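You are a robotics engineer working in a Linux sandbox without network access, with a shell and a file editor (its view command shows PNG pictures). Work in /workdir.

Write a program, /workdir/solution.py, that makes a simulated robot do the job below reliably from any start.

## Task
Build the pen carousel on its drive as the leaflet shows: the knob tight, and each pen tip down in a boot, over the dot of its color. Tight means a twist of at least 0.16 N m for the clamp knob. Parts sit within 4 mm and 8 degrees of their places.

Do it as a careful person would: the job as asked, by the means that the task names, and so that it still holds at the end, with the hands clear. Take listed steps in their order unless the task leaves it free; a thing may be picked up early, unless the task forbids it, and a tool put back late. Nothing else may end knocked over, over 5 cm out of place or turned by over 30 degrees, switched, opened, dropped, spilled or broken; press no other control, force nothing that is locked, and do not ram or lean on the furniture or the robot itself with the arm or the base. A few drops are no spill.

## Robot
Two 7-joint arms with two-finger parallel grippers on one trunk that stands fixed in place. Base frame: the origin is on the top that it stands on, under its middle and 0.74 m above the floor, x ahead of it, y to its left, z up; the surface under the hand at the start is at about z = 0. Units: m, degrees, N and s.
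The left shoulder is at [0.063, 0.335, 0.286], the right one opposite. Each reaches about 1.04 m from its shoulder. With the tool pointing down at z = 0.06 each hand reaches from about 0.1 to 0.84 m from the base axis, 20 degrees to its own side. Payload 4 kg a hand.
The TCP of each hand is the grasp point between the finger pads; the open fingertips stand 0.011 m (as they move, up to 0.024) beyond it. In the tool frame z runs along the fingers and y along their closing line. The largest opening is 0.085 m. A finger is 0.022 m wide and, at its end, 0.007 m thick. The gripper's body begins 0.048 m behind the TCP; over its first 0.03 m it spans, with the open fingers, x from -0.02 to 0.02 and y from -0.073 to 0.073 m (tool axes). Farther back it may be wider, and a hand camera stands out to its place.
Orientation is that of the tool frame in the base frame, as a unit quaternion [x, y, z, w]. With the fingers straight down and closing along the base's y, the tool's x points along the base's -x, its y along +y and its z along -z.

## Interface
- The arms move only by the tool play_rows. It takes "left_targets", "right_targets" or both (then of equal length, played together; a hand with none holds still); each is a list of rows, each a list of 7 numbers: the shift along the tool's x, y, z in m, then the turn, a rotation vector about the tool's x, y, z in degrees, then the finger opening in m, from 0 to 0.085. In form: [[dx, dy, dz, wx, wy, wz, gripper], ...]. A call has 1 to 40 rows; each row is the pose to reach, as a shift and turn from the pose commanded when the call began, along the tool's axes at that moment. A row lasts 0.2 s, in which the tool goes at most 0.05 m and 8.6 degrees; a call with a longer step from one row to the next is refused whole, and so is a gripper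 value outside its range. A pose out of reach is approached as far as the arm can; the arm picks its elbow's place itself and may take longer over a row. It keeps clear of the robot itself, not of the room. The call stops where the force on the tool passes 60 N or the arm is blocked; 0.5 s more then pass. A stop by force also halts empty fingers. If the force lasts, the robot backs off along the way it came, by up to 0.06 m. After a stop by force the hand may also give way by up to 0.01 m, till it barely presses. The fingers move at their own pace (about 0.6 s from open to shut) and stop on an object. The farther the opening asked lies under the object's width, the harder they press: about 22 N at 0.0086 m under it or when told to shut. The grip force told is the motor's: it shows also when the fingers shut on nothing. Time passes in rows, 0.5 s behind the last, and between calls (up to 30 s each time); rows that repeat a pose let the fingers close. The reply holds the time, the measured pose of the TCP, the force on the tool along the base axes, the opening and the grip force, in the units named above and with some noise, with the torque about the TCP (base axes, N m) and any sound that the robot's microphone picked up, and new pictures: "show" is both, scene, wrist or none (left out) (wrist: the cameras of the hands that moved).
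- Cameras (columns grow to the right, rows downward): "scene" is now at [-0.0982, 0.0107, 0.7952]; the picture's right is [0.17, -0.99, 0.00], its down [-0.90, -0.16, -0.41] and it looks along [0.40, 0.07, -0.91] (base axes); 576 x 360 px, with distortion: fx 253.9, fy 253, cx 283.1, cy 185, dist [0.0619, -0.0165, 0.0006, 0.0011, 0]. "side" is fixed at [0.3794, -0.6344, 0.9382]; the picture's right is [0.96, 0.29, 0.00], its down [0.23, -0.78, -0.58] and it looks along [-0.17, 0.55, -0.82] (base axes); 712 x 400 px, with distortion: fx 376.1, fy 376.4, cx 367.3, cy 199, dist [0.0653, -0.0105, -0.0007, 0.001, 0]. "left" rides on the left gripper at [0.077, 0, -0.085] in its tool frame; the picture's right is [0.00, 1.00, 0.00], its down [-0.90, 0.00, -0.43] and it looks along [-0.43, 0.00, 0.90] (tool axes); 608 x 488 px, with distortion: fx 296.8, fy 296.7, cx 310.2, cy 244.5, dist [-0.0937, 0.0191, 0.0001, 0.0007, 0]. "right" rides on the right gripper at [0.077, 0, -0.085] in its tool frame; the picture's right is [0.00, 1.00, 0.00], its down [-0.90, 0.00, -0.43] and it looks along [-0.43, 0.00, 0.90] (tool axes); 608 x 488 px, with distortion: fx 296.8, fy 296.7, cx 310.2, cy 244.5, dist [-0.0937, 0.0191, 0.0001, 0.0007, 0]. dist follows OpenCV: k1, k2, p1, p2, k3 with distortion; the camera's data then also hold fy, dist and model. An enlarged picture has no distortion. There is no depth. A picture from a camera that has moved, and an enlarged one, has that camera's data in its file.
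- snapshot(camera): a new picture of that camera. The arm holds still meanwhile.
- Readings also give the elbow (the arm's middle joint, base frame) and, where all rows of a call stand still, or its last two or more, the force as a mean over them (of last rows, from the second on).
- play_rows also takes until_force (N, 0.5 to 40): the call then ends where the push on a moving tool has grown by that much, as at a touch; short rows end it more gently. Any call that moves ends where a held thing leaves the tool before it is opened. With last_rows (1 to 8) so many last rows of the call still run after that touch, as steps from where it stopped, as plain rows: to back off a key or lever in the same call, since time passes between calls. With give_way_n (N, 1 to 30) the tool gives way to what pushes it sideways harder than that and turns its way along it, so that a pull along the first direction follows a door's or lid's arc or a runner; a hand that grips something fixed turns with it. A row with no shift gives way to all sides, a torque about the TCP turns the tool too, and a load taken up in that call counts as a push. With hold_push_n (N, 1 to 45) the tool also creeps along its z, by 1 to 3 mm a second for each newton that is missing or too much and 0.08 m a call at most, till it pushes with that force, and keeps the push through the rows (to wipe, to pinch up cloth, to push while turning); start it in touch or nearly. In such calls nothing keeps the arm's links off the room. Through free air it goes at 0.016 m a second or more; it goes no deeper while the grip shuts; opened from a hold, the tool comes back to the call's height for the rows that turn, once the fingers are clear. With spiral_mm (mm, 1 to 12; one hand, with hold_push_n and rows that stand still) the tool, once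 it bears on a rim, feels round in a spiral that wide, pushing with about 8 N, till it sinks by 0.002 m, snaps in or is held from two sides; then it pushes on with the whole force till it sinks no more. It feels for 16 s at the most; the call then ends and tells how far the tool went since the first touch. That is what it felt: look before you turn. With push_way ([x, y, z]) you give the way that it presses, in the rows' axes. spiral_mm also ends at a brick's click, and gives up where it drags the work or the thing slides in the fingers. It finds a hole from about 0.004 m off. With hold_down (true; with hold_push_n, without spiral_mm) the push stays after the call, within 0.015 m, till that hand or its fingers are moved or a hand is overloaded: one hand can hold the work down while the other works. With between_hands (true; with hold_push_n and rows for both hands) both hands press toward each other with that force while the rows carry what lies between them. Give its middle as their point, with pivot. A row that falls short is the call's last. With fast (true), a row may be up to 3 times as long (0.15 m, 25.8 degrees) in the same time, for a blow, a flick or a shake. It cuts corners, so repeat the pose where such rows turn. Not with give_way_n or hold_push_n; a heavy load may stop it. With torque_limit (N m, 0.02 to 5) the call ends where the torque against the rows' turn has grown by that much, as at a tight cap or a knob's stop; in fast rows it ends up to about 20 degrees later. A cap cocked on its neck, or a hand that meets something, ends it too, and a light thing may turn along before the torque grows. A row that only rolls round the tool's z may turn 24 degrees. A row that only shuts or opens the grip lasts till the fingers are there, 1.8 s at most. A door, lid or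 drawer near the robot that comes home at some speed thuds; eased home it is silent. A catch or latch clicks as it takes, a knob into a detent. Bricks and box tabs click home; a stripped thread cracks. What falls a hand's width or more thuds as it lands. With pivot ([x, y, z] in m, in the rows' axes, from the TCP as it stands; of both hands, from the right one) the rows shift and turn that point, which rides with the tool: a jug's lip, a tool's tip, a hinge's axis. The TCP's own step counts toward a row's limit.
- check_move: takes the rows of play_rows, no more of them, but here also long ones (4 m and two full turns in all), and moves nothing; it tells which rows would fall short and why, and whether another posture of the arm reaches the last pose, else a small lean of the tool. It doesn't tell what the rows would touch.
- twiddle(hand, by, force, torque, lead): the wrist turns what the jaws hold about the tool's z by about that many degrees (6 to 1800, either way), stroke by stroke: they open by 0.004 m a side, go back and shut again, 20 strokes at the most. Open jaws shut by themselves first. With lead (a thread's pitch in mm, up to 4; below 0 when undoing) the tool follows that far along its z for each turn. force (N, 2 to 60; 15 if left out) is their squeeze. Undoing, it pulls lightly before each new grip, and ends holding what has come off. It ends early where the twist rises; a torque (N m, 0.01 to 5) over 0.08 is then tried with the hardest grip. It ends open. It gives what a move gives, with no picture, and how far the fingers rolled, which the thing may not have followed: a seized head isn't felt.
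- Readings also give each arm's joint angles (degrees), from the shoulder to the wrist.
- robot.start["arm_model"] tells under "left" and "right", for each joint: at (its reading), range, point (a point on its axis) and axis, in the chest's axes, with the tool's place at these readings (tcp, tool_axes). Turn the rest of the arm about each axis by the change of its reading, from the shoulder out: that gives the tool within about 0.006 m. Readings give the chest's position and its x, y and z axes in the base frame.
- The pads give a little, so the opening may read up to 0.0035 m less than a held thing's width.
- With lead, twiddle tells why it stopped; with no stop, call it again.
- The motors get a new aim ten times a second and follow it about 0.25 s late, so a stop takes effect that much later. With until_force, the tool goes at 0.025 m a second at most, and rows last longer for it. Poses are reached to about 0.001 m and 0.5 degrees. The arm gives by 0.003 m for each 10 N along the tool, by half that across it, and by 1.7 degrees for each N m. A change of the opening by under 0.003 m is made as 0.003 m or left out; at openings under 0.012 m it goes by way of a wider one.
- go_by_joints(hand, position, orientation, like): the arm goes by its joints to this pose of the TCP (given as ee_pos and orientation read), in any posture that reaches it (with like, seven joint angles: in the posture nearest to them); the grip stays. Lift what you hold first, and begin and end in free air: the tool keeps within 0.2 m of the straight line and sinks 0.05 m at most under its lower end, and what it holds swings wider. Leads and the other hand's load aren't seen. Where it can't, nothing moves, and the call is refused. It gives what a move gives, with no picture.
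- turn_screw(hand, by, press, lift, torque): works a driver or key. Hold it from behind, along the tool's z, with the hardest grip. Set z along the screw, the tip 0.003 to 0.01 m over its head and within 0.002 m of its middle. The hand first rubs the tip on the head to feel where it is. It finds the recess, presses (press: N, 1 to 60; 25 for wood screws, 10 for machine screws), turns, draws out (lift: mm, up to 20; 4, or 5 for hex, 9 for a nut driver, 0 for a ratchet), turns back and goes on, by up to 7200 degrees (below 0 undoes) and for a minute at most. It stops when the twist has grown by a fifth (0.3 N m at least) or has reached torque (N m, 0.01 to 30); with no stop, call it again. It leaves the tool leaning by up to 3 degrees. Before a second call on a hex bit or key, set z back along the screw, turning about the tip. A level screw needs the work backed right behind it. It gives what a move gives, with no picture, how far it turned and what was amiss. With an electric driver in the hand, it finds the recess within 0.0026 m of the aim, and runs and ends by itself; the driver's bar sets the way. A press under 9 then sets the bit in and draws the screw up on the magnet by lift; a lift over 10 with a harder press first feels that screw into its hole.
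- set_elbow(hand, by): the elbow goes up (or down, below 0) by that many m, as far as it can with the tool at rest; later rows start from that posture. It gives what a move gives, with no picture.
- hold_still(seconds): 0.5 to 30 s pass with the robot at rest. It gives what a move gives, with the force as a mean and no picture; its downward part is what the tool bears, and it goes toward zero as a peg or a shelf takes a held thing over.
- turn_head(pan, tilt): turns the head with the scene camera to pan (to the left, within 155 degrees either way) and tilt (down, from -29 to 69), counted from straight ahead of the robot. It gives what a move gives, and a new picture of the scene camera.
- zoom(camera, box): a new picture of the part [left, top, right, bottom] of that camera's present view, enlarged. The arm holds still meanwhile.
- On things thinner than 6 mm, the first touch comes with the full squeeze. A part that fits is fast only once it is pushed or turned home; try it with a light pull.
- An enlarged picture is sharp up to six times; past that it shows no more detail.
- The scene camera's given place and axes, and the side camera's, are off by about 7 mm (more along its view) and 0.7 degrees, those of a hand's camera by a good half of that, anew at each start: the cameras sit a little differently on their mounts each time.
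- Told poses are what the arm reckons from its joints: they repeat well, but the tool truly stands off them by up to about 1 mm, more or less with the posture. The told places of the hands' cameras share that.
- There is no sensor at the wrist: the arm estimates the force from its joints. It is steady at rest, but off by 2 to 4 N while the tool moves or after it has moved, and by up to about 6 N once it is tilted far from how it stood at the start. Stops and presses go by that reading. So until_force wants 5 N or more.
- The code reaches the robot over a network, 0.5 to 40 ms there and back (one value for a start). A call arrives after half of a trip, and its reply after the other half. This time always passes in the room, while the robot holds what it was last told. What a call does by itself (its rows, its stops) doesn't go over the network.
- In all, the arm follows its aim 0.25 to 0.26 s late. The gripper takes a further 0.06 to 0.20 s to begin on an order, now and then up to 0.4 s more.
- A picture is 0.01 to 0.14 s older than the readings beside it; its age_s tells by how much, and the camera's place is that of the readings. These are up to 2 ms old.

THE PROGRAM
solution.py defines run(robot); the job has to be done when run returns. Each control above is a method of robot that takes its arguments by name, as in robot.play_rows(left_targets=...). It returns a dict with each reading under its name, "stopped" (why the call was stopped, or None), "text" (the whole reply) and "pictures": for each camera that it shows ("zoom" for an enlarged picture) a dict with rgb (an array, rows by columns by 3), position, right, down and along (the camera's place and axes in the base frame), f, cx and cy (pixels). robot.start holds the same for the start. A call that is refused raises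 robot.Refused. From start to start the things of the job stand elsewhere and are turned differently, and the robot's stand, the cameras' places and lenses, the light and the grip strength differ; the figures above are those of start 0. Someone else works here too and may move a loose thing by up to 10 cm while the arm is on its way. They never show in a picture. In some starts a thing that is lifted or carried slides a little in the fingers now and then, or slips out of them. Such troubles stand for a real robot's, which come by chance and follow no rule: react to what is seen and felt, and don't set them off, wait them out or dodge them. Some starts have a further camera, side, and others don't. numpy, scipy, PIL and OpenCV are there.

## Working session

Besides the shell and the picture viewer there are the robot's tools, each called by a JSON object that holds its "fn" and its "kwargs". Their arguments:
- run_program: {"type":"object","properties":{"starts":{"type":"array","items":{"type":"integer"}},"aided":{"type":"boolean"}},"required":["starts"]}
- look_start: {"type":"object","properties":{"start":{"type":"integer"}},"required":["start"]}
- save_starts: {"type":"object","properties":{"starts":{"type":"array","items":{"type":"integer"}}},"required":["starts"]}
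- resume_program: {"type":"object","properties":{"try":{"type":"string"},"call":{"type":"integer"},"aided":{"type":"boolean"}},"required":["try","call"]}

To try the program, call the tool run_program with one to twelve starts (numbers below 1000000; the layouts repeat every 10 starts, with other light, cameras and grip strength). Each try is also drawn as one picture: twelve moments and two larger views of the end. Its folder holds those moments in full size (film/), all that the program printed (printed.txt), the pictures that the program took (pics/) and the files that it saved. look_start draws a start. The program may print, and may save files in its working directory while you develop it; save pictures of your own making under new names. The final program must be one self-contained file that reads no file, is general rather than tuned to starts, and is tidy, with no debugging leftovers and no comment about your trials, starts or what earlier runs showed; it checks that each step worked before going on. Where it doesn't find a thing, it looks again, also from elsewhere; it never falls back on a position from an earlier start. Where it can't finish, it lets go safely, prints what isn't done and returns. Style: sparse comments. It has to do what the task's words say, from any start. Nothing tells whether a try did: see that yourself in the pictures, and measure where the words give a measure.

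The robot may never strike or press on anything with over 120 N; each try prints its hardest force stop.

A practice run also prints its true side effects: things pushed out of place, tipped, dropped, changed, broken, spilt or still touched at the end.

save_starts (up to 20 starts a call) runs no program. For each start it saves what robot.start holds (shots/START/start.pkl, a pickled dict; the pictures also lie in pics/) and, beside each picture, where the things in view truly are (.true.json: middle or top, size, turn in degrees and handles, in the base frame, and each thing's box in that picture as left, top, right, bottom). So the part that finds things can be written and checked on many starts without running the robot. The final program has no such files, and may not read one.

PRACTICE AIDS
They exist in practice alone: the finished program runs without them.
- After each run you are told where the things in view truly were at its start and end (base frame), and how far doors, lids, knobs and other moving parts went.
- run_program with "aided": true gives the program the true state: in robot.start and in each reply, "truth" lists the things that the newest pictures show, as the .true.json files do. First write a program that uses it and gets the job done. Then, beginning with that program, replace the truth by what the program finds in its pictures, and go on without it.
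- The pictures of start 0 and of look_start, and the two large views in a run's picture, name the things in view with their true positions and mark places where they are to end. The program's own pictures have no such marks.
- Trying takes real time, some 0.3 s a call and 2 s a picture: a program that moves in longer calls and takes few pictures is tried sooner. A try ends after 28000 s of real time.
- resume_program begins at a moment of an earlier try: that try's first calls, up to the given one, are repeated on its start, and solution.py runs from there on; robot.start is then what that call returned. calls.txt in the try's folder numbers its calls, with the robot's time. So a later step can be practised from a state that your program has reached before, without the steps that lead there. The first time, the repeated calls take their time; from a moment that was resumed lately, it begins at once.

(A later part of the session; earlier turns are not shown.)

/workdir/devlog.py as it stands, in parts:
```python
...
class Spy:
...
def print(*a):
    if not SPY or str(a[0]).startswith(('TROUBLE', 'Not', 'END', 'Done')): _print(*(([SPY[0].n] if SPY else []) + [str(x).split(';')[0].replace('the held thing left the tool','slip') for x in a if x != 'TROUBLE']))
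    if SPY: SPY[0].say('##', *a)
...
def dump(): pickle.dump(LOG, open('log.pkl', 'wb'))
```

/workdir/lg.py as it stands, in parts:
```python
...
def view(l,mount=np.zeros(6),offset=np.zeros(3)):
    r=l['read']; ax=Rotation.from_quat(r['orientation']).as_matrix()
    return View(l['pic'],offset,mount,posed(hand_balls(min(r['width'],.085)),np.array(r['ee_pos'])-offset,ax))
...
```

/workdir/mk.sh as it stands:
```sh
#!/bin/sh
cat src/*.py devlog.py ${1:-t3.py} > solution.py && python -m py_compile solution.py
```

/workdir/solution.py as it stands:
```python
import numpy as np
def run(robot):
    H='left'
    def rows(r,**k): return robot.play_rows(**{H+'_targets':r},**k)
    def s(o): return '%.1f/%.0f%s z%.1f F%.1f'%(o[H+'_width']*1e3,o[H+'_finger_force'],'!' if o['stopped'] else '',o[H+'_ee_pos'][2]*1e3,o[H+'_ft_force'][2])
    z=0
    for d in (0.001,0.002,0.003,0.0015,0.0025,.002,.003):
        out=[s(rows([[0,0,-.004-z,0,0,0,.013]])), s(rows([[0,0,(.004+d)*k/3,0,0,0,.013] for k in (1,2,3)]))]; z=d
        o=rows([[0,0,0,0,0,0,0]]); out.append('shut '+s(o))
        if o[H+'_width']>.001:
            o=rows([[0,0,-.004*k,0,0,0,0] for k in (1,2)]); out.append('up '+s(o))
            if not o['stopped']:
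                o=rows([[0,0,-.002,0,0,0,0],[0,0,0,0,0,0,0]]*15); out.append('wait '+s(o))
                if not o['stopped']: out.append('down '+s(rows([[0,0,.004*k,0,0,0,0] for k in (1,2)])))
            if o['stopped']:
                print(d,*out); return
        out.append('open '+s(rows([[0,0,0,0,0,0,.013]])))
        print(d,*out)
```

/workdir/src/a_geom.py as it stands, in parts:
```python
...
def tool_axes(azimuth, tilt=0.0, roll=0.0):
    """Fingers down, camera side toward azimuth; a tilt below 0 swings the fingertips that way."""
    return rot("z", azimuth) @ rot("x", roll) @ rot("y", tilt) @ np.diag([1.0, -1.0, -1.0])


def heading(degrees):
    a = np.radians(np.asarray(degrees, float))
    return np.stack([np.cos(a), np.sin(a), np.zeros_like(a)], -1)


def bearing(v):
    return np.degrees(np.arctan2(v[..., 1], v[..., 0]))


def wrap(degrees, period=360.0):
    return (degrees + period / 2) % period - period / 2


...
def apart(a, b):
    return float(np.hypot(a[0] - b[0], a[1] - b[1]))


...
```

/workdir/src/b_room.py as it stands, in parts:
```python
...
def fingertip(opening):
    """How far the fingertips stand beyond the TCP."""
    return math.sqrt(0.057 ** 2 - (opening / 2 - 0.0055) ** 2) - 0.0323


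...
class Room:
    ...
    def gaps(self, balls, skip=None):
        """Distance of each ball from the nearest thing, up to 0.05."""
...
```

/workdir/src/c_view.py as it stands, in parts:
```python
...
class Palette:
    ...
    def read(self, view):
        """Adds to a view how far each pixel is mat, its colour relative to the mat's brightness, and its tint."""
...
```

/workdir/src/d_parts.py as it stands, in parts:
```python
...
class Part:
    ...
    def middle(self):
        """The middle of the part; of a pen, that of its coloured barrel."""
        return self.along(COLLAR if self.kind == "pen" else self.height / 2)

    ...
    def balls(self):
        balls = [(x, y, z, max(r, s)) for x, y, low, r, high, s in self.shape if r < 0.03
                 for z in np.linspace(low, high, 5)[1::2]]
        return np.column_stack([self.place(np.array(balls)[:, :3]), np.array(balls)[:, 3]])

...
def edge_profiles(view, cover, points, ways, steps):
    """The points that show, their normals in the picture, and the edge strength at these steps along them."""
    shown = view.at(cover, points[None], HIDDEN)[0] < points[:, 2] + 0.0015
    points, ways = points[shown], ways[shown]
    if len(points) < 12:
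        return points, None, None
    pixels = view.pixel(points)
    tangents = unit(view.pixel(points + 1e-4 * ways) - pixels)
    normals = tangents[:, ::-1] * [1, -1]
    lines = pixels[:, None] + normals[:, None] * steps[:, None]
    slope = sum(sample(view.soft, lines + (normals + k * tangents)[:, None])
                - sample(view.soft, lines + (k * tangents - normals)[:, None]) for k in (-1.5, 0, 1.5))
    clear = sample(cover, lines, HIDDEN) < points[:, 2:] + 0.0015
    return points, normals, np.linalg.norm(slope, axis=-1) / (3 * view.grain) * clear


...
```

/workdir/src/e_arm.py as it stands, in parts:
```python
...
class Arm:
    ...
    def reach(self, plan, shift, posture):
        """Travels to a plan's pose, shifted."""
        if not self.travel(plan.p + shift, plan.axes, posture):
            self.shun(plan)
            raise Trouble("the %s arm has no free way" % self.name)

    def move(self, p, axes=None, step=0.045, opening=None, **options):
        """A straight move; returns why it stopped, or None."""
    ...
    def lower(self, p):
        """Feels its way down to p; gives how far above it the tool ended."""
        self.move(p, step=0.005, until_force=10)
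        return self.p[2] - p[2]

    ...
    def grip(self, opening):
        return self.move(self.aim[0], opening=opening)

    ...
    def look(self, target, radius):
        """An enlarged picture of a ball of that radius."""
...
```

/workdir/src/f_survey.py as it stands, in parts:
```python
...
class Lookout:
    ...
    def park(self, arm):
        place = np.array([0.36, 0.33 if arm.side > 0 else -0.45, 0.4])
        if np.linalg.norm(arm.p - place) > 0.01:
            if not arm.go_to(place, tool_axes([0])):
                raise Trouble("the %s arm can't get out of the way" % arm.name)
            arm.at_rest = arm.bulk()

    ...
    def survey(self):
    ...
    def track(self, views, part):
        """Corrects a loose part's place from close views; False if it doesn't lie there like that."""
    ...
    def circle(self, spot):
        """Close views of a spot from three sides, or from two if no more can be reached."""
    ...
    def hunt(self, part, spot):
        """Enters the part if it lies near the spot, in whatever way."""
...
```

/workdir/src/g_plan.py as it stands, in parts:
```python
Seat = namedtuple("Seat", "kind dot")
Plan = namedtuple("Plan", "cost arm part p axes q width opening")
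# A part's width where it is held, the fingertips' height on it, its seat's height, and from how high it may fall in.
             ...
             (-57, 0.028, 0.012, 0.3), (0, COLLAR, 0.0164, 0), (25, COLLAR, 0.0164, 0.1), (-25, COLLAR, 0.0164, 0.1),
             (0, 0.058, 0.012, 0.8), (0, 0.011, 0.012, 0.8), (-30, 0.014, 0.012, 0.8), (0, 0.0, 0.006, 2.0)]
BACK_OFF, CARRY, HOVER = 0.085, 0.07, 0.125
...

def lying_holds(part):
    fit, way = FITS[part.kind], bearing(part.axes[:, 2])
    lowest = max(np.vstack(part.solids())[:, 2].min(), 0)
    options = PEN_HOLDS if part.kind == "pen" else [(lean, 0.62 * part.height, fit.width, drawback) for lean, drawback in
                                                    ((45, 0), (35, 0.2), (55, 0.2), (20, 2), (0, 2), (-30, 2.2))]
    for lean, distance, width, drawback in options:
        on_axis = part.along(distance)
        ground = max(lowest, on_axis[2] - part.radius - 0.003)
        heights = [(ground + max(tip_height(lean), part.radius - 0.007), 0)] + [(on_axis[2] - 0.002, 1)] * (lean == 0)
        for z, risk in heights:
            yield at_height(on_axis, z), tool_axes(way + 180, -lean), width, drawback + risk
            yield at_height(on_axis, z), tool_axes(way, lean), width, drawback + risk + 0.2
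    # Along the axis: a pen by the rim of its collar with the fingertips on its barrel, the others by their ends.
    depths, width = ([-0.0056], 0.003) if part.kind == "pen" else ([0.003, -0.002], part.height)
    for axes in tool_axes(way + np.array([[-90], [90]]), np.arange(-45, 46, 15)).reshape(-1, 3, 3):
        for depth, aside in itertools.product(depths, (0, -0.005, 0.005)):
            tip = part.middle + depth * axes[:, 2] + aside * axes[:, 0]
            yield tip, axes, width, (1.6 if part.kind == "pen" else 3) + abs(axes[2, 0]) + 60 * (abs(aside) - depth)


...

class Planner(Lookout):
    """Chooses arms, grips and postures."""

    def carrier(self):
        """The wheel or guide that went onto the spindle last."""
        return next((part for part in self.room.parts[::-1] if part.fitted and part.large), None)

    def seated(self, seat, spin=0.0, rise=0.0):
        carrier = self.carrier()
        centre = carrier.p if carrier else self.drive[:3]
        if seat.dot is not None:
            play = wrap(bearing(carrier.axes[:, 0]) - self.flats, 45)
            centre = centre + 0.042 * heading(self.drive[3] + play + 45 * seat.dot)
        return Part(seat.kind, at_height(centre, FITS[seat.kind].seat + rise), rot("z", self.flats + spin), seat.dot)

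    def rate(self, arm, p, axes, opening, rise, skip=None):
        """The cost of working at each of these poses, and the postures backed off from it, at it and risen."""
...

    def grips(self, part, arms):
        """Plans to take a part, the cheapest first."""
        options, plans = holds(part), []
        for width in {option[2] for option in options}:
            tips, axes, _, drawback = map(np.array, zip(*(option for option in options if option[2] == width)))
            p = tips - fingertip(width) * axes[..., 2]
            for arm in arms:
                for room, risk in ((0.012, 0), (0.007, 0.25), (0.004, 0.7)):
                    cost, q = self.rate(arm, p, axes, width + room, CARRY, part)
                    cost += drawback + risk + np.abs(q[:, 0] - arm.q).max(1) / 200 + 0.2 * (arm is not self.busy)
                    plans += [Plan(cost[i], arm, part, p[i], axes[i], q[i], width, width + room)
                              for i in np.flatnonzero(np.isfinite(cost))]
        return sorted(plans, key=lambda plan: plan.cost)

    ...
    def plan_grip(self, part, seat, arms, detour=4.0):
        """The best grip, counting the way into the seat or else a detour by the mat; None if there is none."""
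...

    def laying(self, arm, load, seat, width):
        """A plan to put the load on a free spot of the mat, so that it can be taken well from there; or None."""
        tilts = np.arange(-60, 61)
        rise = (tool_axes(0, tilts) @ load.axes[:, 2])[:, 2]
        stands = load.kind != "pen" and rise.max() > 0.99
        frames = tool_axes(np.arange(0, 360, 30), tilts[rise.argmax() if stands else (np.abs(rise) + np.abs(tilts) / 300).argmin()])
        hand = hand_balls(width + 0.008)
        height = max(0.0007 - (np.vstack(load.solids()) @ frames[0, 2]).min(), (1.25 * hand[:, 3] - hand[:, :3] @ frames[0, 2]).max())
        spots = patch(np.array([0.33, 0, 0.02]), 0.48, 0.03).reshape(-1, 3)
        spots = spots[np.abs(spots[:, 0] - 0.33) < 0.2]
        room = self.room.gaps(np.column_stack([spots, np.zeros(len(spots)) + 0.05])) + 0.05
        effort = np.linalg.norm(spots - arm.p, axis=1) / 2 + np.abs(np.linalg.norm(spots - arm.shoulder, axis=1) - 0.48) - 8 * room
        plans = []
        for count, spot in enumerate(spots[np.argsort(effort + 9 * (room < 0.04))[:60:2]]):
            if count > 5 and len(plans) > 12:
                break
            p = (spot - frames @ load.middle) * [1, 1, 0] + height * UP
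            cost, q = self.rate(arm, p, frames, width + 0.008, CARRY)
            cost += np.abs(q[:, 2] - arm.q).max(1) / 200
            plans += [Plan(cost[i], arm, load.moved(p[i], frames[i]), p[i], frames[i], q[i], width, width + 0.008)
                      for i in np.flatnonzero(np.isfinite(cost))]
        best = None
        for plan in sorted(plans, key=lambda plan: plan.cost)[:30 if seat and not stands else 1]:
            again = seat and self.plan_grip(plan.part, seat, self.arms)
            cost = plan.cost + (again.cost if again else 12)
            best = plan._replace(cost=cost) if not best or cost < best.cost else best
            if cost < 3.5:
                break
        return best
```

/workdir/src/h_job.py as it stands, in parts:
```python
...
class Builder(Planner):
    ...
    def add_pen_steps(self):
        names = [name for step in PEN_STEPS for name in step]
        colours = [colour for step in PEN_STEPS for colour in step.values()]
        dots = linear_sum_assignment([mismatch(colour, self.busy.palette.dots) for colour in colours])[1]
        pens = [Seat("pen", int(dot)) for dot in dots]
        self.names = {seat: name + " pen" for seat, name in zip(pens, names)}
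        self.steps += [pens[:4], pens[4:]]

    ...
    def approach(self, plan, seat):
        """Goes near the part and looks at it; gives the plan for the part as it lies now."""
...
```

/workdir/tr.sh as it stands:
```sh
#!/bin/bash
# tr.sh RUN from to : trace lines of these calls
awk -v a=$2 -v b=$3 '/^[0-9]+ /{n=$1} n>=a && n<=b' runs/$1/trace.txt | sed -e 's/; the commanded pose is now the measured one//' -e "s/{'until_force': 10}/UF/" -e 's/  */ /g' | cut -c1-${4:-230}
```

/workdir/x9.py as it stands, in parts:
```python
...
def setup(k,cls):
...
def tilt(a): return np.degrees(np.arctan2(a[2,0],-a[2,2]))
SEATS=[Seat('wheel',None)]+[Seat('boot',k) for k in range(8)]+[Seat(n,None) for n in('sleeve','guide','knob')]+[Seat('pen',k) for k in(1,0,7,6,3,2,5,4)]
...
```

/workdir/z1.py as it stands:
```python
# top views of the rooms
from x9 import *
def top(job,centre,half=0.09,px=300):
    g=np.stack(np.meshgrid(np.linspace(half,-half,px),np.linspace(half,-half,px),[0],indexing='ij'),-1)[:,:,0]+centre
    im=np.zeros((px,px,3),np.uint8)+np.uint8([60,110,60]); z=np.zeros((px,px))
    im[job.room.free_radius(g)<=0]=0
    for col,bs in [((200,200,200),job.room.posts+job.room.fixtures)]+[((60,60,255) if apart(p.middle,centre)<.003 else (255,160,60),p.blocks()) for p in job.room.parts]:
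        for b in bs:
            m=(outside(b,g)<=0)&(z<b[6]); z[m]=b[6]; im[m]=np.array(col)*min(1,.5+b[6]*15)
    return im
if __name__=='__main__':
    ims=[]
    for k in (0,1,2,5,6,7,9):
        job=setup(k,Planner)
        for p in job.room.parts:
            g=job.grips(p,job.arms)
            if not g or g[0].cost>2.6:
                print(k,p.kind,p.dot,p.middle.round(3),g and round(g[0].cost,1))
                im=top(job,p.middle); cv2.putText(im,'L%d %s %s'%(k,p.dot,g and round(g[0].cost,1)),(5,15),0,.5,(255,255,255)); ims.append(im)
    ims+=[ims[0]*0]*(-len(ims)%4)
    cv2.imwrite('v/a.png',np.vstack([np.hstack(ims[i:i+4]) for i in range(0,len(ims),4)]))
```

View /workdir/v/a.png

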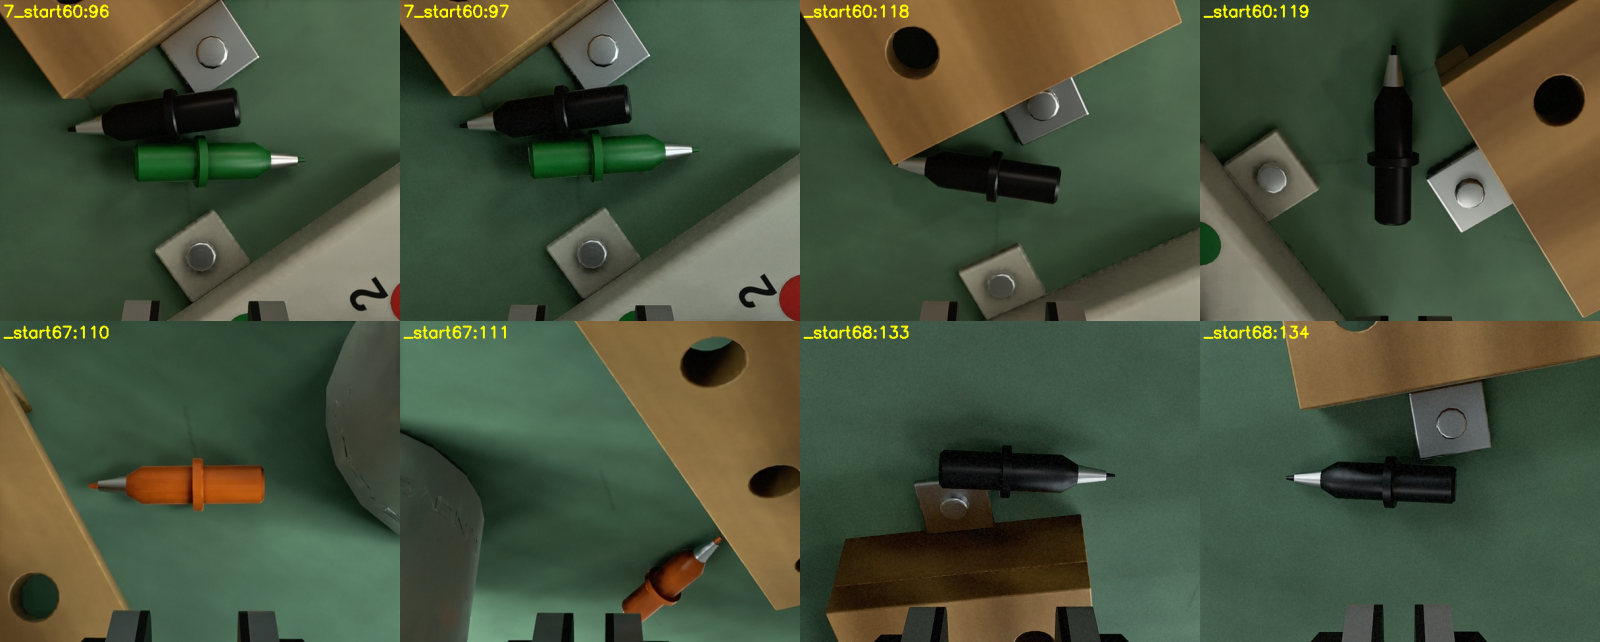

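View /workdir/start0/pics/000_side.png

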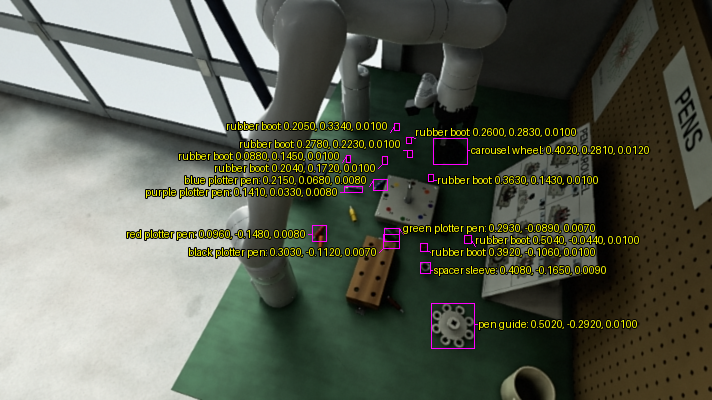

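```bash
cd /workdir && cp -r src src_ctx5 && python - <<'E'
import re
def sub(f,a,b):
    s=open(f).read(); assert s.count(a)==1,(f,a,s.count(a)); open(f,'w').write(s.replace(a,b))
g='src/g_plan.py'
sub(g,'Plan = namedtuple("Plan", "cost arm part p axes q width opening")','Plan = namedtuple("Plan", "cost arm part p axes q width opening stroke", defaults=[None])')
sub(g,'(0, 0.058, 0.012, 0.8), (0, 0.011, 0.012, 0.8), (-30, 0.014, 0.012, 0.8), (0, 0.0, 0.006, 2.0)]','(0, 0.058, 0.012, 0.8), (0, 0.011, 0.012, 0.8)]')
sub(g,'''    # Along the axis: a pen by the rim of its collar with the fingertips on its barrel, the others by their ends.
    depths, width = ([-0.0056], 0.003) if part.kind == "pen" else ([0.003, -0.002], part.height)
    for axes in tool_axes(way + np.array([[-90], [90]]), np.arange(-45, 46, 15)).reshape(-1, 3, 3):
        for depth, aside in itertools.product(depths, (0, -0.005, 0.005)):
            tip = part.middle + depth * axes[:, 2] + aside * axes[:, 0]
            yield tip, axes, width, (1.6 if part.kind == "pen" else 3) + abs(axes[2, 0]) + 60 * (abs(aside) - depth)
''','''    for axes in crosswise(part) if part.kind != "pen" else []:
        for depth, aside in itertools.product((0.003, -0.002), (0, -0.005, 0.005)):
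            tip = part.middle + depth * axes[:, 2] + aside * axes[:, 0]
            yield tip, axes, part.height, 3 + abs(axes[2, 0]) + 60 * (abs(aside) - depth)
''')
sub(g,'''def lying_holds(part):''','''def crosswise(part):
    """Tool axes whose fingers close along a lying part."""
    return tool_axes(bearing(part.axes[:, 2]) + np.array([[-90], [90]]), np.arange(-45, 46, 15)).reshape(-1, 3, 3)


def lying_holds(part):''')
sub(g,'''

class Planner(Lookout):''','''

def strokes(pen, way, free):
    """Ways to roll or drag a pen under the shut fingertips: their middle, tool axes, their stroke and the pen's."""
    for axes, length, aside in itertools.product(crosswise(pen), (0.005, 0.01, 0.015), (0, -0.0035, 0.0035)):
        if length < free + 0.001:
            top = pen.middle - pen.radius * axes[:, 2] + aside * axes[:, 1]
            if abs(way @ axes[:, 1]) > 0.5:
                yield top, axes, length * way, length
            else:
                face = axes[:, 0] * np.sign(way @ axes[:, 0])
                yield top + (0.0085 - length) * face, axes, length * (way + face), length


class Planner(Lookout):''')
sub(g,'''    def grips(self, part, arms):''','''    def grips(self, part, arms, skip=None):''')
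sub(g,'''width + room, CARRY, part)''','''width + room, CARRY, skip or part)''')
sub(g,'''    def laying(self, arm, load, seat, width):''','''    def leeway(self, pen, way):
        """How far a pen can go that way, and after how far of that it can be gripped; None if never."""
        least, free, needed = np.minimum(self.room.gaps(pen.balls(), pen), 0.002) - 0.001, 0, None
        for distance in np.arange(0.005, 0.08, 0.005):
            moved = pen.moved(distance * way, np.eye(3))
            if (self.room.gaps(moved.balls(), pen) < least).any():
                break
            free = distance
            needed = needed or (distance if self.grips(moved, self.arms, pen) else None)
        return free, needed

    def plan_roll(self, pen, arms):
        """A plan to bring a lying pen nearer to a place where it can be gripped, or None."""
        plans = []
        for turn in (90, 270, 0, 180) if pen.kind == "pen" and abs(pen.axes[2, 2]) < 0.4 else []:
            way = heading(bearing(pen.axes[:, 2]) + turn)
            free, needed = self.leeway(pen, way)
            print("   leeway", pen.dot, turn, free, needed)  # DEV
            for arm in arms if needed else []:
                tips, axes, stroke, length = map(np.array, zip(*strokes(pen, way, free)))
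                p = tips - fingertip(0) * axes[..., 2]
                cost, q = self.rate(arm, p, axes, 0, CARRY, pen)
                cost += self.rate(arm, p + stroke, axes, 0, 0, pen)[0] / 2 + np.abs(q[:, 0] - arm.q).max(1) / 200
                cost += 150 * np.maximum(needed + 0.005 - length, 0) + 4 * axes[:, 2, 0] ** 2 + 2 * (turn % 180 == 0)
                plans += [Plan(cost[i], arm, pen, p[i], axes[i], q[i], length[i] * way, 0, stroke[i])
                          for i in np.flatnonzero(np.isfinite(cost))]
        return min(plans, key=lambda plan: plan.cost, default=None)

    def laying(self, arm, load, seat, width):''')
sub('src/d_parts.py','''    shown = view.at(cover, points[None], HIDDEN)[0] < points[:, 2] + 0.0015
    points, ways = points[shown], ways[shown]
''','''    if len(points):
        shown = view.at(cover, points[None], HIDDEN)[0] < points[:, 2] + 0.0015
        points, ways = points[shown], ways[shown]
''')
E
cat > z8.py <<'E'
# hard pens of the real layouts at the pen stage
from z1 import *
ims=[]
for k in map(int,sys.argv[1:]):
    job=setup(k,Planner); job.room.parts=[p for p in job.room.parts if p.kind=='pen']
    for seat in SEATS[:12]:
        x=job.seated(seat); x.fitted=True; job.room.parts.append(x)
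    for p in job.room.parts[:8]:
        if p.kind!='pen' or job.grips(p,job.arms): continue
        t=time.time(); print('L',k,'pen',p.dot,p.middle.round(3)); r=job.plan_roll(p,job.arms)
        print('    ->',r and (round(r.cost,1),r.arm.name,round(tilt(r.axes)),r.width,r.stroke),'%.1fs'%(time.time()-t))
        im=top(job,p.middle); cv2.putText(im,'L%d %s'%(k,p.dot),(5,15),0,.5,(255,255,255)); ims.append(im)
        if r: cv2.arrowedLine(im,(150,150),(int(150-r.width[1]*3000),int(150-r.width[0]*3000)),(0,255,255),2)
ims+=[ims[0]*0]*(-len(ims)%4)
cv2.imwrite('v/a.png',np.vstack([np.hstack(ims[i:i+4]) for i in range(0,len(ims),4)]))
E
python z8.py 0 1 2 3 5 6 7 8 9
```

```text
L 0 pen 6 [ 0.299 -0.092  0.008]
   leeway 6 90 0.01 None
   leeway 6 270 0 None
   leeway 6 0 0 None
   leeway 6 180 0.025 None
    -> None 0.8s
L 0 pen 4 [ 0.298 -0.109  0.008]
   leeway 4 90 0.005 None
   leeway 4 270 0 None
   leeway 4 0 0 None
   leeway 4 180 0.005 None
    -> None 0.2s
L 2 pen 6 [ 0.174 -0.104  0.009]
   leeway 6 90 0 None
   leeway 6 270 0.07500000000000001 0.005
   leeway 6 0 0.07500000000000001 0.02
   leeway 6 180 0 None
    -> (np.float64(2.1), 'left', 0, array([-0.0048,  0.0014,  0.    ]), array([-0.0096,  0.0027,  0.    ])) 1.0s
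L 5 pen 1 [ 0.226 -0.011  0.008]
   leeway 1 90 0 None
   leeway 1 270 0.07500000000000001 0.01
   leeway 1 0 0.030000000000000002 None
   leeway 1 180 0.07500000000000001 0.049999999999999996
    -> (np.float64(2.6), 'right', 0, array([-0.005 , -0.0006,  0.    ]), array([-0.0099, -0.0012,  0.    ])) 2.4s
L 5 pen 3 [ 0.233 -0.382  0.008]
   leeway 3 90 0.07500000000000001 0.015
   leeway 3 270 0 None
   leeway 3 0 0.07500000000000001 0.015
   leeway 3 180 0.005 None
    -> (np.float64(2.0), 'right', -30, array([ 0.0066, -0.0135,  0.    ]), array([ 0.0124, -0.0251, -0.0075])) 1.4s
L 7 pen 1 [ 0.145 -0.351  0.008]
   leeway 1 90 0.07500000000000001 0.015
   leeway 1 270 0.01 None
   leeway 1 0 0.015 0.01
   leeway 1 180 0.005 None
    -> (np.float64(5.6), 'right', 45, array([-0.0024, -0.0044,  0.    ]), array([-0.0041, -0.0075,  0.0035])) 1.5s
L 7 pen 0 [ 0.19  -0.423  0.008]
   leeway 0 90 0 None
   leeway 0 270 0.07500000000000001 0.015
   leeway 0 0 0.01 None
   leeway 0 180 0.07500000000000001 0.034999999999999996
    -> (np.float64(3.0), 'right', -30, array([-0.0002, -0.01  ,  0.    ]), array([-0.0005, -0.0187, -0.005 ])) 1.9s
L 8 pen 7 [ 0.514 -0.269  0.008]
   leeway 7 90 0.07500000000000001 0.02
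   leeway 7 270 0.04 None
   leeway 7 0 0.049999999999999996 None
   leeway 7 180 0.07500000000000001 0.005
    -> (np.float64(2.4), 'right', -15, array([-0.015, -0.001,  0.   ]), array([-0.0294, -0.002 , -0.0039])) 3.0s
L 8 pen 4 [ 0.257 -0.435  0.008]
   leeway 4 90 0 None
   leeway 4 270 0.07500000000000001 0.005
   leeway 4 0 0 None
   leeway 4 180 0.07500000000000001 0.02
    -> (np.float64(0.8), 'right', -15, array([-0.0018, -0.0098,  0.    ]), array([-0.0035, -0.0194, -0.0026])) 1.1s
```

```bash
cd /workdir && cat > z9.py <<'E'
from z1 import *
job=setup(0,Planner); job.room.parts=[p for p in job.room.parts if p.kind=='pen']
for seat in SEATS[:12]:
    x=job.seated(seat); x.fitted=True; job.room.parts.append(x)
pens={p.dot:p for p in job.room.parts if p.kind=='pen'}
im=top(job,pens[6].middle,.1,800)
for d in (6,4):
  pen=pens[d]
  for dx in np.arange(-.06,.061,.005):
    for dy in np.arange(-.03,.031,.005):
        m=pen.moved(dx*heading(bearing(pen.axes[:,2]))+dy*heading(bearing(pen.axes[:,2])+90),np.eye(3))
        if (job.room.gaps(m.balls(),pen)<-.001).any(): continue
        g=job.grips(m,job.arms,pen); o=(m.middle-pens[6].middle)*4000
        cv2.circle(im,(int(400-o[1]),int(400-o[0])),5 if d==6 else 3,((0,255,0) if d==6 else (255,255,0)) if g else (0,0,0),-1)
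cv2.imwrite('v/a.png',im)
E
python z9.py
```

```text
(no output)
```

View /workdir/v/a.png

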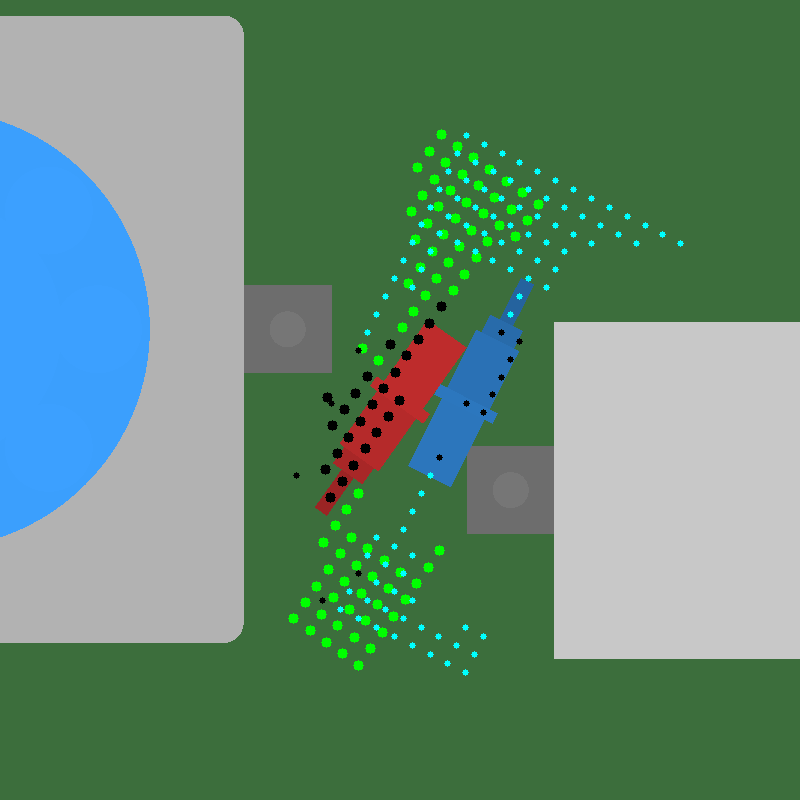

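```bash
cd /workdir && cat > t4.py <<'E'
def run(robot):
    import traceback
    robot = Spy(robot); job = Builder(robot)
    try:
        for arm in job.arms: job.park(arm)
        job.survey(); job.add_pen_steps()
        pens = [p for p in job.room.parts if p.kind == 'pen']
        def room(p): return job.room.gaps(np.array([[*p.middle, .06]]), p)[0] - 2 * abs(apart(p.middle, job.arms[1].shoulder) - .4) / 20
        pen = max(pens, key=room); arm = job.arms[1]
        job.approach(job.plan_grip(pen, None, [arm]), None)
        for turn, tilt, length, aside, deep in [(90, 0, .015, 0, .002), (270, 0, .015, .0035, .002), (0, 0, .015, 0, .002), (180, 0, .015, 0, .001), (90, 30, .015, 0, .002), (270, 30, .015, 0, .002),
                                          (90, -45, .01, 0, .002), (270, -45, .01, 0, .002), (0, 30, .015, 0, .002), (180, -30, .015, 0, .003)]:
            way = heading(bearing(pen.axes[:, 2]) + turn)
            opts = [o for o in strokes(pen, way, .02) if abs(o[3] - length) < 1e-4 and abs(math.degrees(math.asin(o[1][2, 0])) - tilt) < 1]
            opts = opts[1::3] if aside else opts[::3]
            tips, axes, stroke, _ = map(np.array, zip(*opts)); p = tips - fingertip(0) * axes[..., 2]
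            cost, q = job.rate(arm, p, axes, 0, CARRY, pen); cost += np.abs(q[:, 0] - arm.q).max(1) / 50; i = cost.argmin()
            if not np.isfinite(cost[i]): print('END skip', turn, tilt); continue
            plan = Plan(0, arm, pen, p[i], axes[i], q[i], 0, 0, stroke[i])
            arm.reach(plan, -BACK_OFF * plan.axes[:, 2], plan.q[0]); arm.grip(0)
            arm.move(plan.p + .02 * UP, plan.axes); arm.lower(plan.p)
            pressed = plan.p + deep * plan.axes[:, 2]
            arm.move(pressed); f = arm.force; arm.move(pressed + plan.stroke, step=.003); g = arm.force
            arm.move(arm.aim[0] + .02 * UP, step=.01); arm.move(plan.p - BACK_OFF * plan.axes[:, 2], opening=.03)
            before, b0 = pen.middle, bearing(pen.axes[:, 2]); pen.p += length * way
            v = [arm.look(pen.middle, .05)]; ok = job.track(v, pen)
            if not ok:
                job.room.parts.remove(pen); job.hunt(pen, pen.middle); pen = job.room.parts[-1]
            d = pen.middle - before
            print('END', turn, tilt, length, aside, deep, ok, 'went %.1f aside %.1f turn %.0f' % (d @ way * 1000, np.cross(way, d)[2] * 1000, wrap(bearing(pen.axes[:, 2]) - b0)), f, g)
    except Exception as e:
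        print('END', repr(e), [(f.name, f.lineno) for f in traceback.extract_tb(e.__traceback__)])
    finally: dump()
E
./mk.sh t4.py
```

```text
(no output)
```

{"fn": "run_program", "kwargs": {"starts": [73,74], "aided": true}}

```text
start 73: the program ran to its end; ended at 120 s after 52 calls; force stops 0; side effects: none; picture: runs/019_start73/film.png
truly, at the start (base frame, m): carousel wheel middle [0.405, 0.199, 0.012], turned 120.0 degrees; rubber boot middle [0.205, -0.071, 0.01], turned -69.0 degrees; rubber boot middle [0.301, 0.347, 0.01], turned 62.0 degrees; rubber boot middle [0.361, 0.085, 0.01], turned -155.0 degrees; rubber boot middle [0.199, 0.152, 0.01], turned 98.0 degrees; rubber boot middle [0.177, 0.023, 0.01], turned 50.0 degrees; rubber boot middle [0.522, -0.124, 0.01], turned 162.0 degrees; rubber boot middle [0.406, 0.086, 0.01], turned 79.0 degrees; rubber boot middle [0.175, -0.034, 0.01], turned 33.0 degrees; spacer sleeve middle [0.17, -0.339, 0.009], turned -120.0 degrees; pen guide middle [0.464, -0.334, 0.01], turned 136.0 degrees; black plotter pen middle [0.475, -0.042, 0.008], turned 96.0 degrees; red plotter pen middle [0.358, -0.173, 0.008], turned -1.0 degrees; green plotter pen middle [0.322, -0.387, 0.008], turned 129.0 degrees; blue plotter pen middle [0.134, -0.126, 0.008], turned 174.0 degrees; purple plotter pen middle [0.21, -0.416, 0.008], turned 90.0 degrees
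truly, at the end (base frame, m): carousel wheel middle [0.405, 0.199, 0.012], turned 120.0 degrees; rubber boot middle [0.205, -0.071, 0.01], turned -69.0 degrees; rubber boot middle [0.301, 0.347, 0.01], turned 62.0 degrees; rubber boot middle [0.361, 0.085, 0.01], turned -155.0 degrees; rubber boot middle [0.199, 0.152, 0.01], turned 98.0 degrees; rubber boot middle [0.177, 0.023, 0.01], turned 50.0 degrees; rubber boot middle [0.522, -0.124, 0.01], turned 162.0 degrees; rubber boot middle [0.406, 0.086, 0.01], turned 79.0 degrees; rubber boot middle [0.175, -0.034, 0.01], turned 33.0 degrees; spacer sleeve middle [0.17, -0.339, 0.009], turned -120.0 degrees; pen guide middle [0.464, -0.334, 0.01], turned 136.0 degrees; black plotter pen middle [0.474, -0.027, 0.008], turned -88.0 degrees; red plotter pen middle [0.358, -0.173, 0.008], turned -1.0 degrees; green plotter pen middle [0.322, -0.387, 0.008], turned 129.0 degrees; blue plotter pen middle [0.134, -0.126, 0.008], turned 174.0 degrees; purple plotter pen middle [0.21, -0.416, 0.008], turned 90.0 degrees
52 END ValueError('The truth value of an array with more than one element is ambiguous. Use a.any() or a.all()') [('run', 1821), ('print', 1788)]

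start 74: the program ran to its end; ended at 124 s after 53 calls; force stops 0; side effects: none; picture: runs/019_start74/film.png
truly, at the start (base frame, m): carousel wheel middle [0.352, 0.257, 0.012], turned 7.0 degrees; rubber boot middle [0.402, 0.028, 0.01], turned -6.0 degrees; rubber boot middle [0.142, 0.118, 0.01], turned -35.0 degrees; rubber boot middle [0.408, 0.118, 0.01], turned 2.0 degrees; rubber boot middle [0.183, -0.086, 0.01], turned -161.0 degrees; rubber boot middle [0.374, -0.215, 0.01], turned -140.0 degrees; rubber boot middle [0.338, 0.091, 0.01], turned 144.0 degrees; rubber boot middle [0.265, 0.092, 0.01], turned -130.0 degrees; rubber boot middle [0.339, 0.139, 0.01], turned 11.0 degrees; spacer sleeve middle [0.496, -0.04, 0.009], turned 176.0 degrees; pen guide middle [0.374, -0.329, 0.01], turned 172.0 degrees; black plotter pen middle [0.487, -0.227, 0.008], turned -127.0 degrees; red plotter pen middle [0.209, -0.213, 0.008], turned 120.0 degrees; green plotter pen middle [0.154, -0.302, 0.008], turned 94.0 degrees; blue plotter pen middle [0.133, -0.015, 0.008], turned 148.0 degrees; purple plotter pen middle [0.33, -0.42, 0.008], turned 87.0 degrees
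truly, at the end (base frame, m): carousel wheel middle [0.352, 0.257, 0.012], turned 7.0 degrees; rubber boot middle [0.402, 0.028, 0.01], turned -6.0 degrees; rubber boot middle [0.142, 0.118, 0.01], turned -35.0 degrees; rubber boot middle [0.408, 0.118, 0.01], turned 2.0 degrees; rubber boot middle [0.183, -0.086, 0.01], turned -161.0 degrees; rubber boot middle [0.374, -0.215, 0.01], turned -140.0 degrees; rubber boot middle [0.338, 0.091, 0.01], turned 144.0 degrees; rubber boot middle [0.265, 0.092, 0.01], turned -130.0 degrees; rubber boot middle [0.339, 0.139, 0.01], turned 11.0 degrees; spacer sleeve middle [0.496, -0.04, 0.009], turned 176.0 degrees; pen guide middle [0.374, -0.329, 0.01], turned 172.0 degrees; black plotter pen middle [0.478, -0.239, 0.008], turned 52.0 degrees; red plotter pen middle [0.209, -0.213, 0.008], turned 120.0 degrees; green plotter pen middle [0.154, -0.302, 0.008], turned 94.0 degrees; blue plotter pen middle [0.133, -0.015, 0.008], turned 148.0 degrees; purple plotter pen middle [0.33, -0.42, 0.008], turned 87.0 degrees
53 END ValueError('The truth value of an array with more than one element is ambiguous. Use a.any() or a.all()') [('run', 1821), ('print', 1788)]
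```

```bash
cd /workdir && sed -i "s/for x in a if x != 'TROUBLE'/for x in a if str(x) != 'TROUBLE'/" devlog.py && ./mk.sh t4.py && ./tr.sh 019_start73 40 53
```

```text
40 go_b l 102+18.8 [0.3612 0.3301 0.4003] q [12 -2 12 92 0 90 0] F [-0.4, 0.7, 0.4] w 0.0853 0.0 
41 go_b r 104+2.2 [ 0.3899 -0.3302 0.2997] q [ 1 4 1 104 0 72 50] F [-0.5, -0.6, 2.3] w 0.0853 0.0 
42 go_b r 108+3.5 [ 0.4352 -0.0462 0.1054] q [ 46 29 -2 120 56 21 88] F [0.4, -0.8, 1.0] w 0.0853 0.0 
43 zoom r [219, 157, 395, 299] # 18
## track pen [ 0.3872 -0.2061 0. ] 0.90 0.9 
## colour 4 [1.16 1.39 0.74 1.29 0.51 1.21 0.99 1.19]
44 go_b r 111+3.6 [ 0.482 -0.0477 0.1255] q [32 37 -3 89 2 53 61] F [0.3, -0.6, 1.3] w 0.0853 0.1 
45 play r 112+1.4 [ 0.482 -0.0477 0.1257] q [32 37 -3 89 2 53 61] F [0.2, -0.6, 1.4] w 0.0 23.6 (1, [0.0, 0.0, 0.0, 0.0]) 
46 play r 113+0.9 [ 0.4828 -0.0471 0.0607] q [33 43 -1 92 1 45 62] F [-0.2, 0.7, 2.2] w 0.0 23.6 (2, [0.0, 0.0, 65.0, 0.0]) 
47 play r 115+1.3 [ 0.4824 -0.0477 0.0409] q [33 45 -1 93 2 42 61] F [-0.8, -0.3, 2.9] w 0.0 21.3 (4, [0.0, 0.0, 20.0, 0.0]) UF 
48 play r 115+0.7 [ 0.4825 -0.0473 0.0407] q [33 45 -2 93 2 42 61] F [-0.7, -0.8, 5.1] w 0.0 20.5 (1, [0.0, 0.0, 2.0, 0.0]) 
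49 play r 118+2.5 [ 0.4796 -0.0178 0.0405] q [36 46 -1 90 2 44 58] F [0.3, -1.7, 6.2] w 0.0 20.7 (10, [30.0, -0.0, 0.0, 0.0]) 
50 play r 119+0.9 [ 0.4792 -0.0178 0.0592] q [36 45 -2 89 2 46 58] F [0.2, -1.1, 1.1] w 0.0 23.3 (2, [0.0, 0.0, -20.0, 0.0]) 
51 play r 120+0.9 [ 0.4827 -0.0477 0.1265] q [32 37 -2 89 2 54 61] F [-0.3, -0.4, 0.4] w 0.0299 0.1 (2, [-30.0, 0.0, -67.0, 30.0]) 
52 zoom r [217, 121, 394, 263] # 19
## track pen [ 0.3938 -0.6321 0. ] 0.89 0.89 
## END ValueError('The truth value of an array with more than one element is ambiguous. Use a.any() or a.all()') [('run', 1821), ('print', 1788)]
```

{"fn": "run_program", "kwargs": {"starts": [73,74], "aided": true}}

```text
start 73: the program ran to its end; ended at 293 s after 160 calls; force stops 0; side effects: none; picture: runs/020_start73/film.png
truly, at the start (base frame, m): carousel wheel middle [0.405, 0.199, 0.012], turned 120.0 degrees; rubber boot middle [0.205, -0.071, 0.01], turned -69.0 degrees; rubber boot middle [0.301, 0.347, 0.01], turned 62.0 degrees; rubber boot middle [0.361, 0.085, 0.01], turned -155.0 degrees; rubber boot middle [0.199, 0.152, 0.01], turned 98.0 degrees; rubber boot middle [0.177, 0.023, 0.01], turned 50.0 degrees; rubber boot middle [0.522, -0.124, 0.01], turned 162.0 degrees; rubber boot middle [0.406, 0.086, 0.01], turned 79.0 degrees; rubber boot middle [0.175, -0.034, 0.01], turned 33.0 degrees; spacer sleeve middle [0.17, -0.339, 0.009], turned -120.0 degrees; pen guide middle [0.464, -0.334, 0.01], turned 136.0 degrees; black plotter pen middle [0.475, -0.042, 0.008], turned 96.0 degrees; red plotter pen middle [0.358, -0.173, 0.008], turned -1.0 degrees; green plotter pen middle [0.322, -0.387, 0.008], turned 129.0 degrees; blue plotter pen middle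 [0.134, -0.126, 0.008], turned 174.0 degrees; purple plotter pen middle [0.21, -0.416, 0.008], turned 90.0 degrees
truly, at the end (base frame, m): carousel wheel middle [0.405, 0.199, 0.012], turned 120.0 degrees; rubber boot middle [0.205, -0.071, 0.01], turned -69.0 degrees; rubber boot middle [0.301, 0.347, 0.01], turned 62.0 degrees; rubber boot middle [0.361, 0.085, 0.01], turned -155.0 degrees; rubber boot middle [0.199, 0.152, 0.01], turned 98.0 degrees; rubber boot middle [0.177, 0.023, 0.01], turned 50.0 degrees; rubber boot middle [0.522, -0.124, 0.01], turned 162.0 degrees; rubber boot middle [0.406, 0.086, 0.01], turned 79.0 degrees; rubber boot middle [0.175, -0.034, 0.01], turned 33.0 degrees; spacer sleeve middle [0.17, -0.339, 0.009], turned -120.0 degrees; pen guide middle [0.464, -0.334, 0.01], turned 136.0 degrees; black plotter pen middle [0.485, -0.038, 0.008], turned 92.0 degrees; red plotter pen middle [0.358, -0.173, 0.008], turned -1.0 degrees; green plotter pen middle [0.322, -0.387, 0.008], turned 129.0 degrees; blue plotter pen middle [0.134, -0.126, 0.008], turned 174.0 degrees; purple plotter pen middle [0.21, -0.416, 0.008], turned 90.0 degrees
52 END 90 0 0.015 0 0.002 True went 14.8 aside -0.7 turn -3 [-1.8 -0.2  4.1] [ 0.  -1.6  5.8]
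61 END 270 0 0.015 0.0035 0.002 True went 12.6 aside -1.3 turn 4 [-2.1 -1.2  5.7] [-0.8  1.2  5.2]
76 END 0 0 0.015 0 0.002 False went 1.2 aside -0.1 turn 0 [-0.4 -0.5  5.6] [-1.7 -1.3  1.1]
91 END 180 0 0.015 0 0.001 False went 1.9 aside -0.3 turn 0 [-0.2 -1.2  4.9] [1.2 0.5 1.5]
109 END 90 30 0.015 0 0.002 False went -0.6 aside -0.2 turn 1 [-0.2 -1.4  3.9] [ 0.2 -2.9  1.9]
125 END 270 30 0.015 0 0.002 False went 13.0 aside -0.3 turn -12 [-0.6 -1.6  3.5] [ 0.1 -1.7  1.2]
135 END 90 -45 0.01 0 0.002 True went 10.6 aside 0.9 turn -0 [-1.5  1.6  1.1] [-0.8  0.1 -0.1]
150 END 270 -45 0.01 0 0.002 False went -1.5 aside 0.2 turn 2 [-1.3  1.6  0.8] [-0.9  2.6  0.6]
160 END 0 30 0.015 0 0.002 True went 10.0 aside 3.3 turn 4 [-3.  -0.1  1.5] [-1.7  1.1  1.1]
160 END skip 180 -30

start 74: the program ran to its end; ended at 183 s after 94 calls; force stops 0; side effects: none; picture: runs/020_start74/film.png
truly, at the start (base frame, m): carousel wheel middle [0.352, 0.257, 0.012], turned 7.0 degrees; rubber boot middle [0.402, 0.028, 0.01], turned -6.0 degrees; rubber boot middle [0.142, 0.118, 0.01], turned -35.0 degrees; rubber boot middle [0.408, 0.118, 0.01], turned 2.0 degrees; rubber boot middle [0.183, -0.086, 0.01], turned -161.0 degrees; rubber boot middle [0.374, -0.215, 0.01], turned -140.0 degrees; rubber boot middle [0.338, 0.091, 0.01], turned 144.0 degrees; rubber boot middle [0.265, 0.092, 0.01], turned -130.0 degrees; rubber boot middle [0.339, 0.139, 0.01], turned 11.0 degrees; spacer sleeve middle [0.496, -0.04, 0.009], turned 176.0 degrees; pen guide middle [0.374, -0.329, 0.01], turned 172.0 degrees; black plotter pen middle [0.487, -0.227, 0.008], turned -127.0 degrees; red plotter pen middle [0.209, -0.213, 0.008], turned 120.0 degrees; green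 plotter pen middle [0.154, -0.302, 0.008], turned 94.0 degrees; blue plotter pen middle [0.133, -0.015, 0.008], turned 148.0 degrees; purple plotter pen middle [0.33, -0.42, 0.008], turned 87.0 degrees
truly, at the end (base frame, m): carousel wheel middle [0.352, 0.257, 0.012], turned 7.0 degrees; rubber boot middle [0.402, 0.028, 0.01], turned -6.0 degrees; rubber boot middle [0.142, 0.118, 0.01], turned -35.0 degrees; rubber boot middle [0.408, 0.118, 0.01], turned 2.0 degrees; rubber boot middle [0.183, -0.086, 0.01], turned -161.0 degrees; rubber boot middle [0.374, -0.215, 0.01], turned -140.0 degrees; rubber boot middle [0.338, 0.091, 0.01], turned 144.0 degrees; rubber boot middle [0.265, 0.092, 0.01], turned -130.0 degrees; rubber boot middle [0.339, 0.139, 0.01], turned 11.0 degrees; spacer sleeve middle [0.496, -0.04, 0.009], turned 176.0 degrees; pen guide middle [0.374, -0.329, 0.01], turned 172.0 degrees; black plotter pen middle [0.482, -0.237, 0.007], turned -163.0 degrees; red plotter pen middle [0.209, -0.213, 0.008], turned 120.0 degrees; green plotter pen middle [0.154, -0.302, 0.008], turned 94.0 degrees; blue plotter pen middle [0.133, -0.015, 0.008], turned 148.0 degrees; purple plotter pen middle [0.33, -0.42, 0.008], turned 87.0 degrees
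54 END 90 0 0.015 0 0.002 True went 19.6 aside -1.5 turn 2 [2.4 0.4 3.5] [1.5 2.8 4.6]
63 END 270 0 0.015 0.0035 0.002 True went 7.9 aside -1.6 turn -4 [0.4 1.1 2.4] [0.9 1.5 4.8]
78 END 0 0 0.015 0 0.002 False went 1.8 aside 1.0 turn 1 [1.1 1.6 6.6] [ 2.6 -1.6  2.3]
94 END 180 0 0.015 0 0.001 False went 1.7 aside -0.4 turn -0 [1.6 2.1 3. ] [ 0.7 -0.1  2.2]
94 END skip 90 30
94 END skip 270 30
94 END skip 90 -45
94 END skip 270 -45
94 END skip 0 30
94 END skip 180 -30
```

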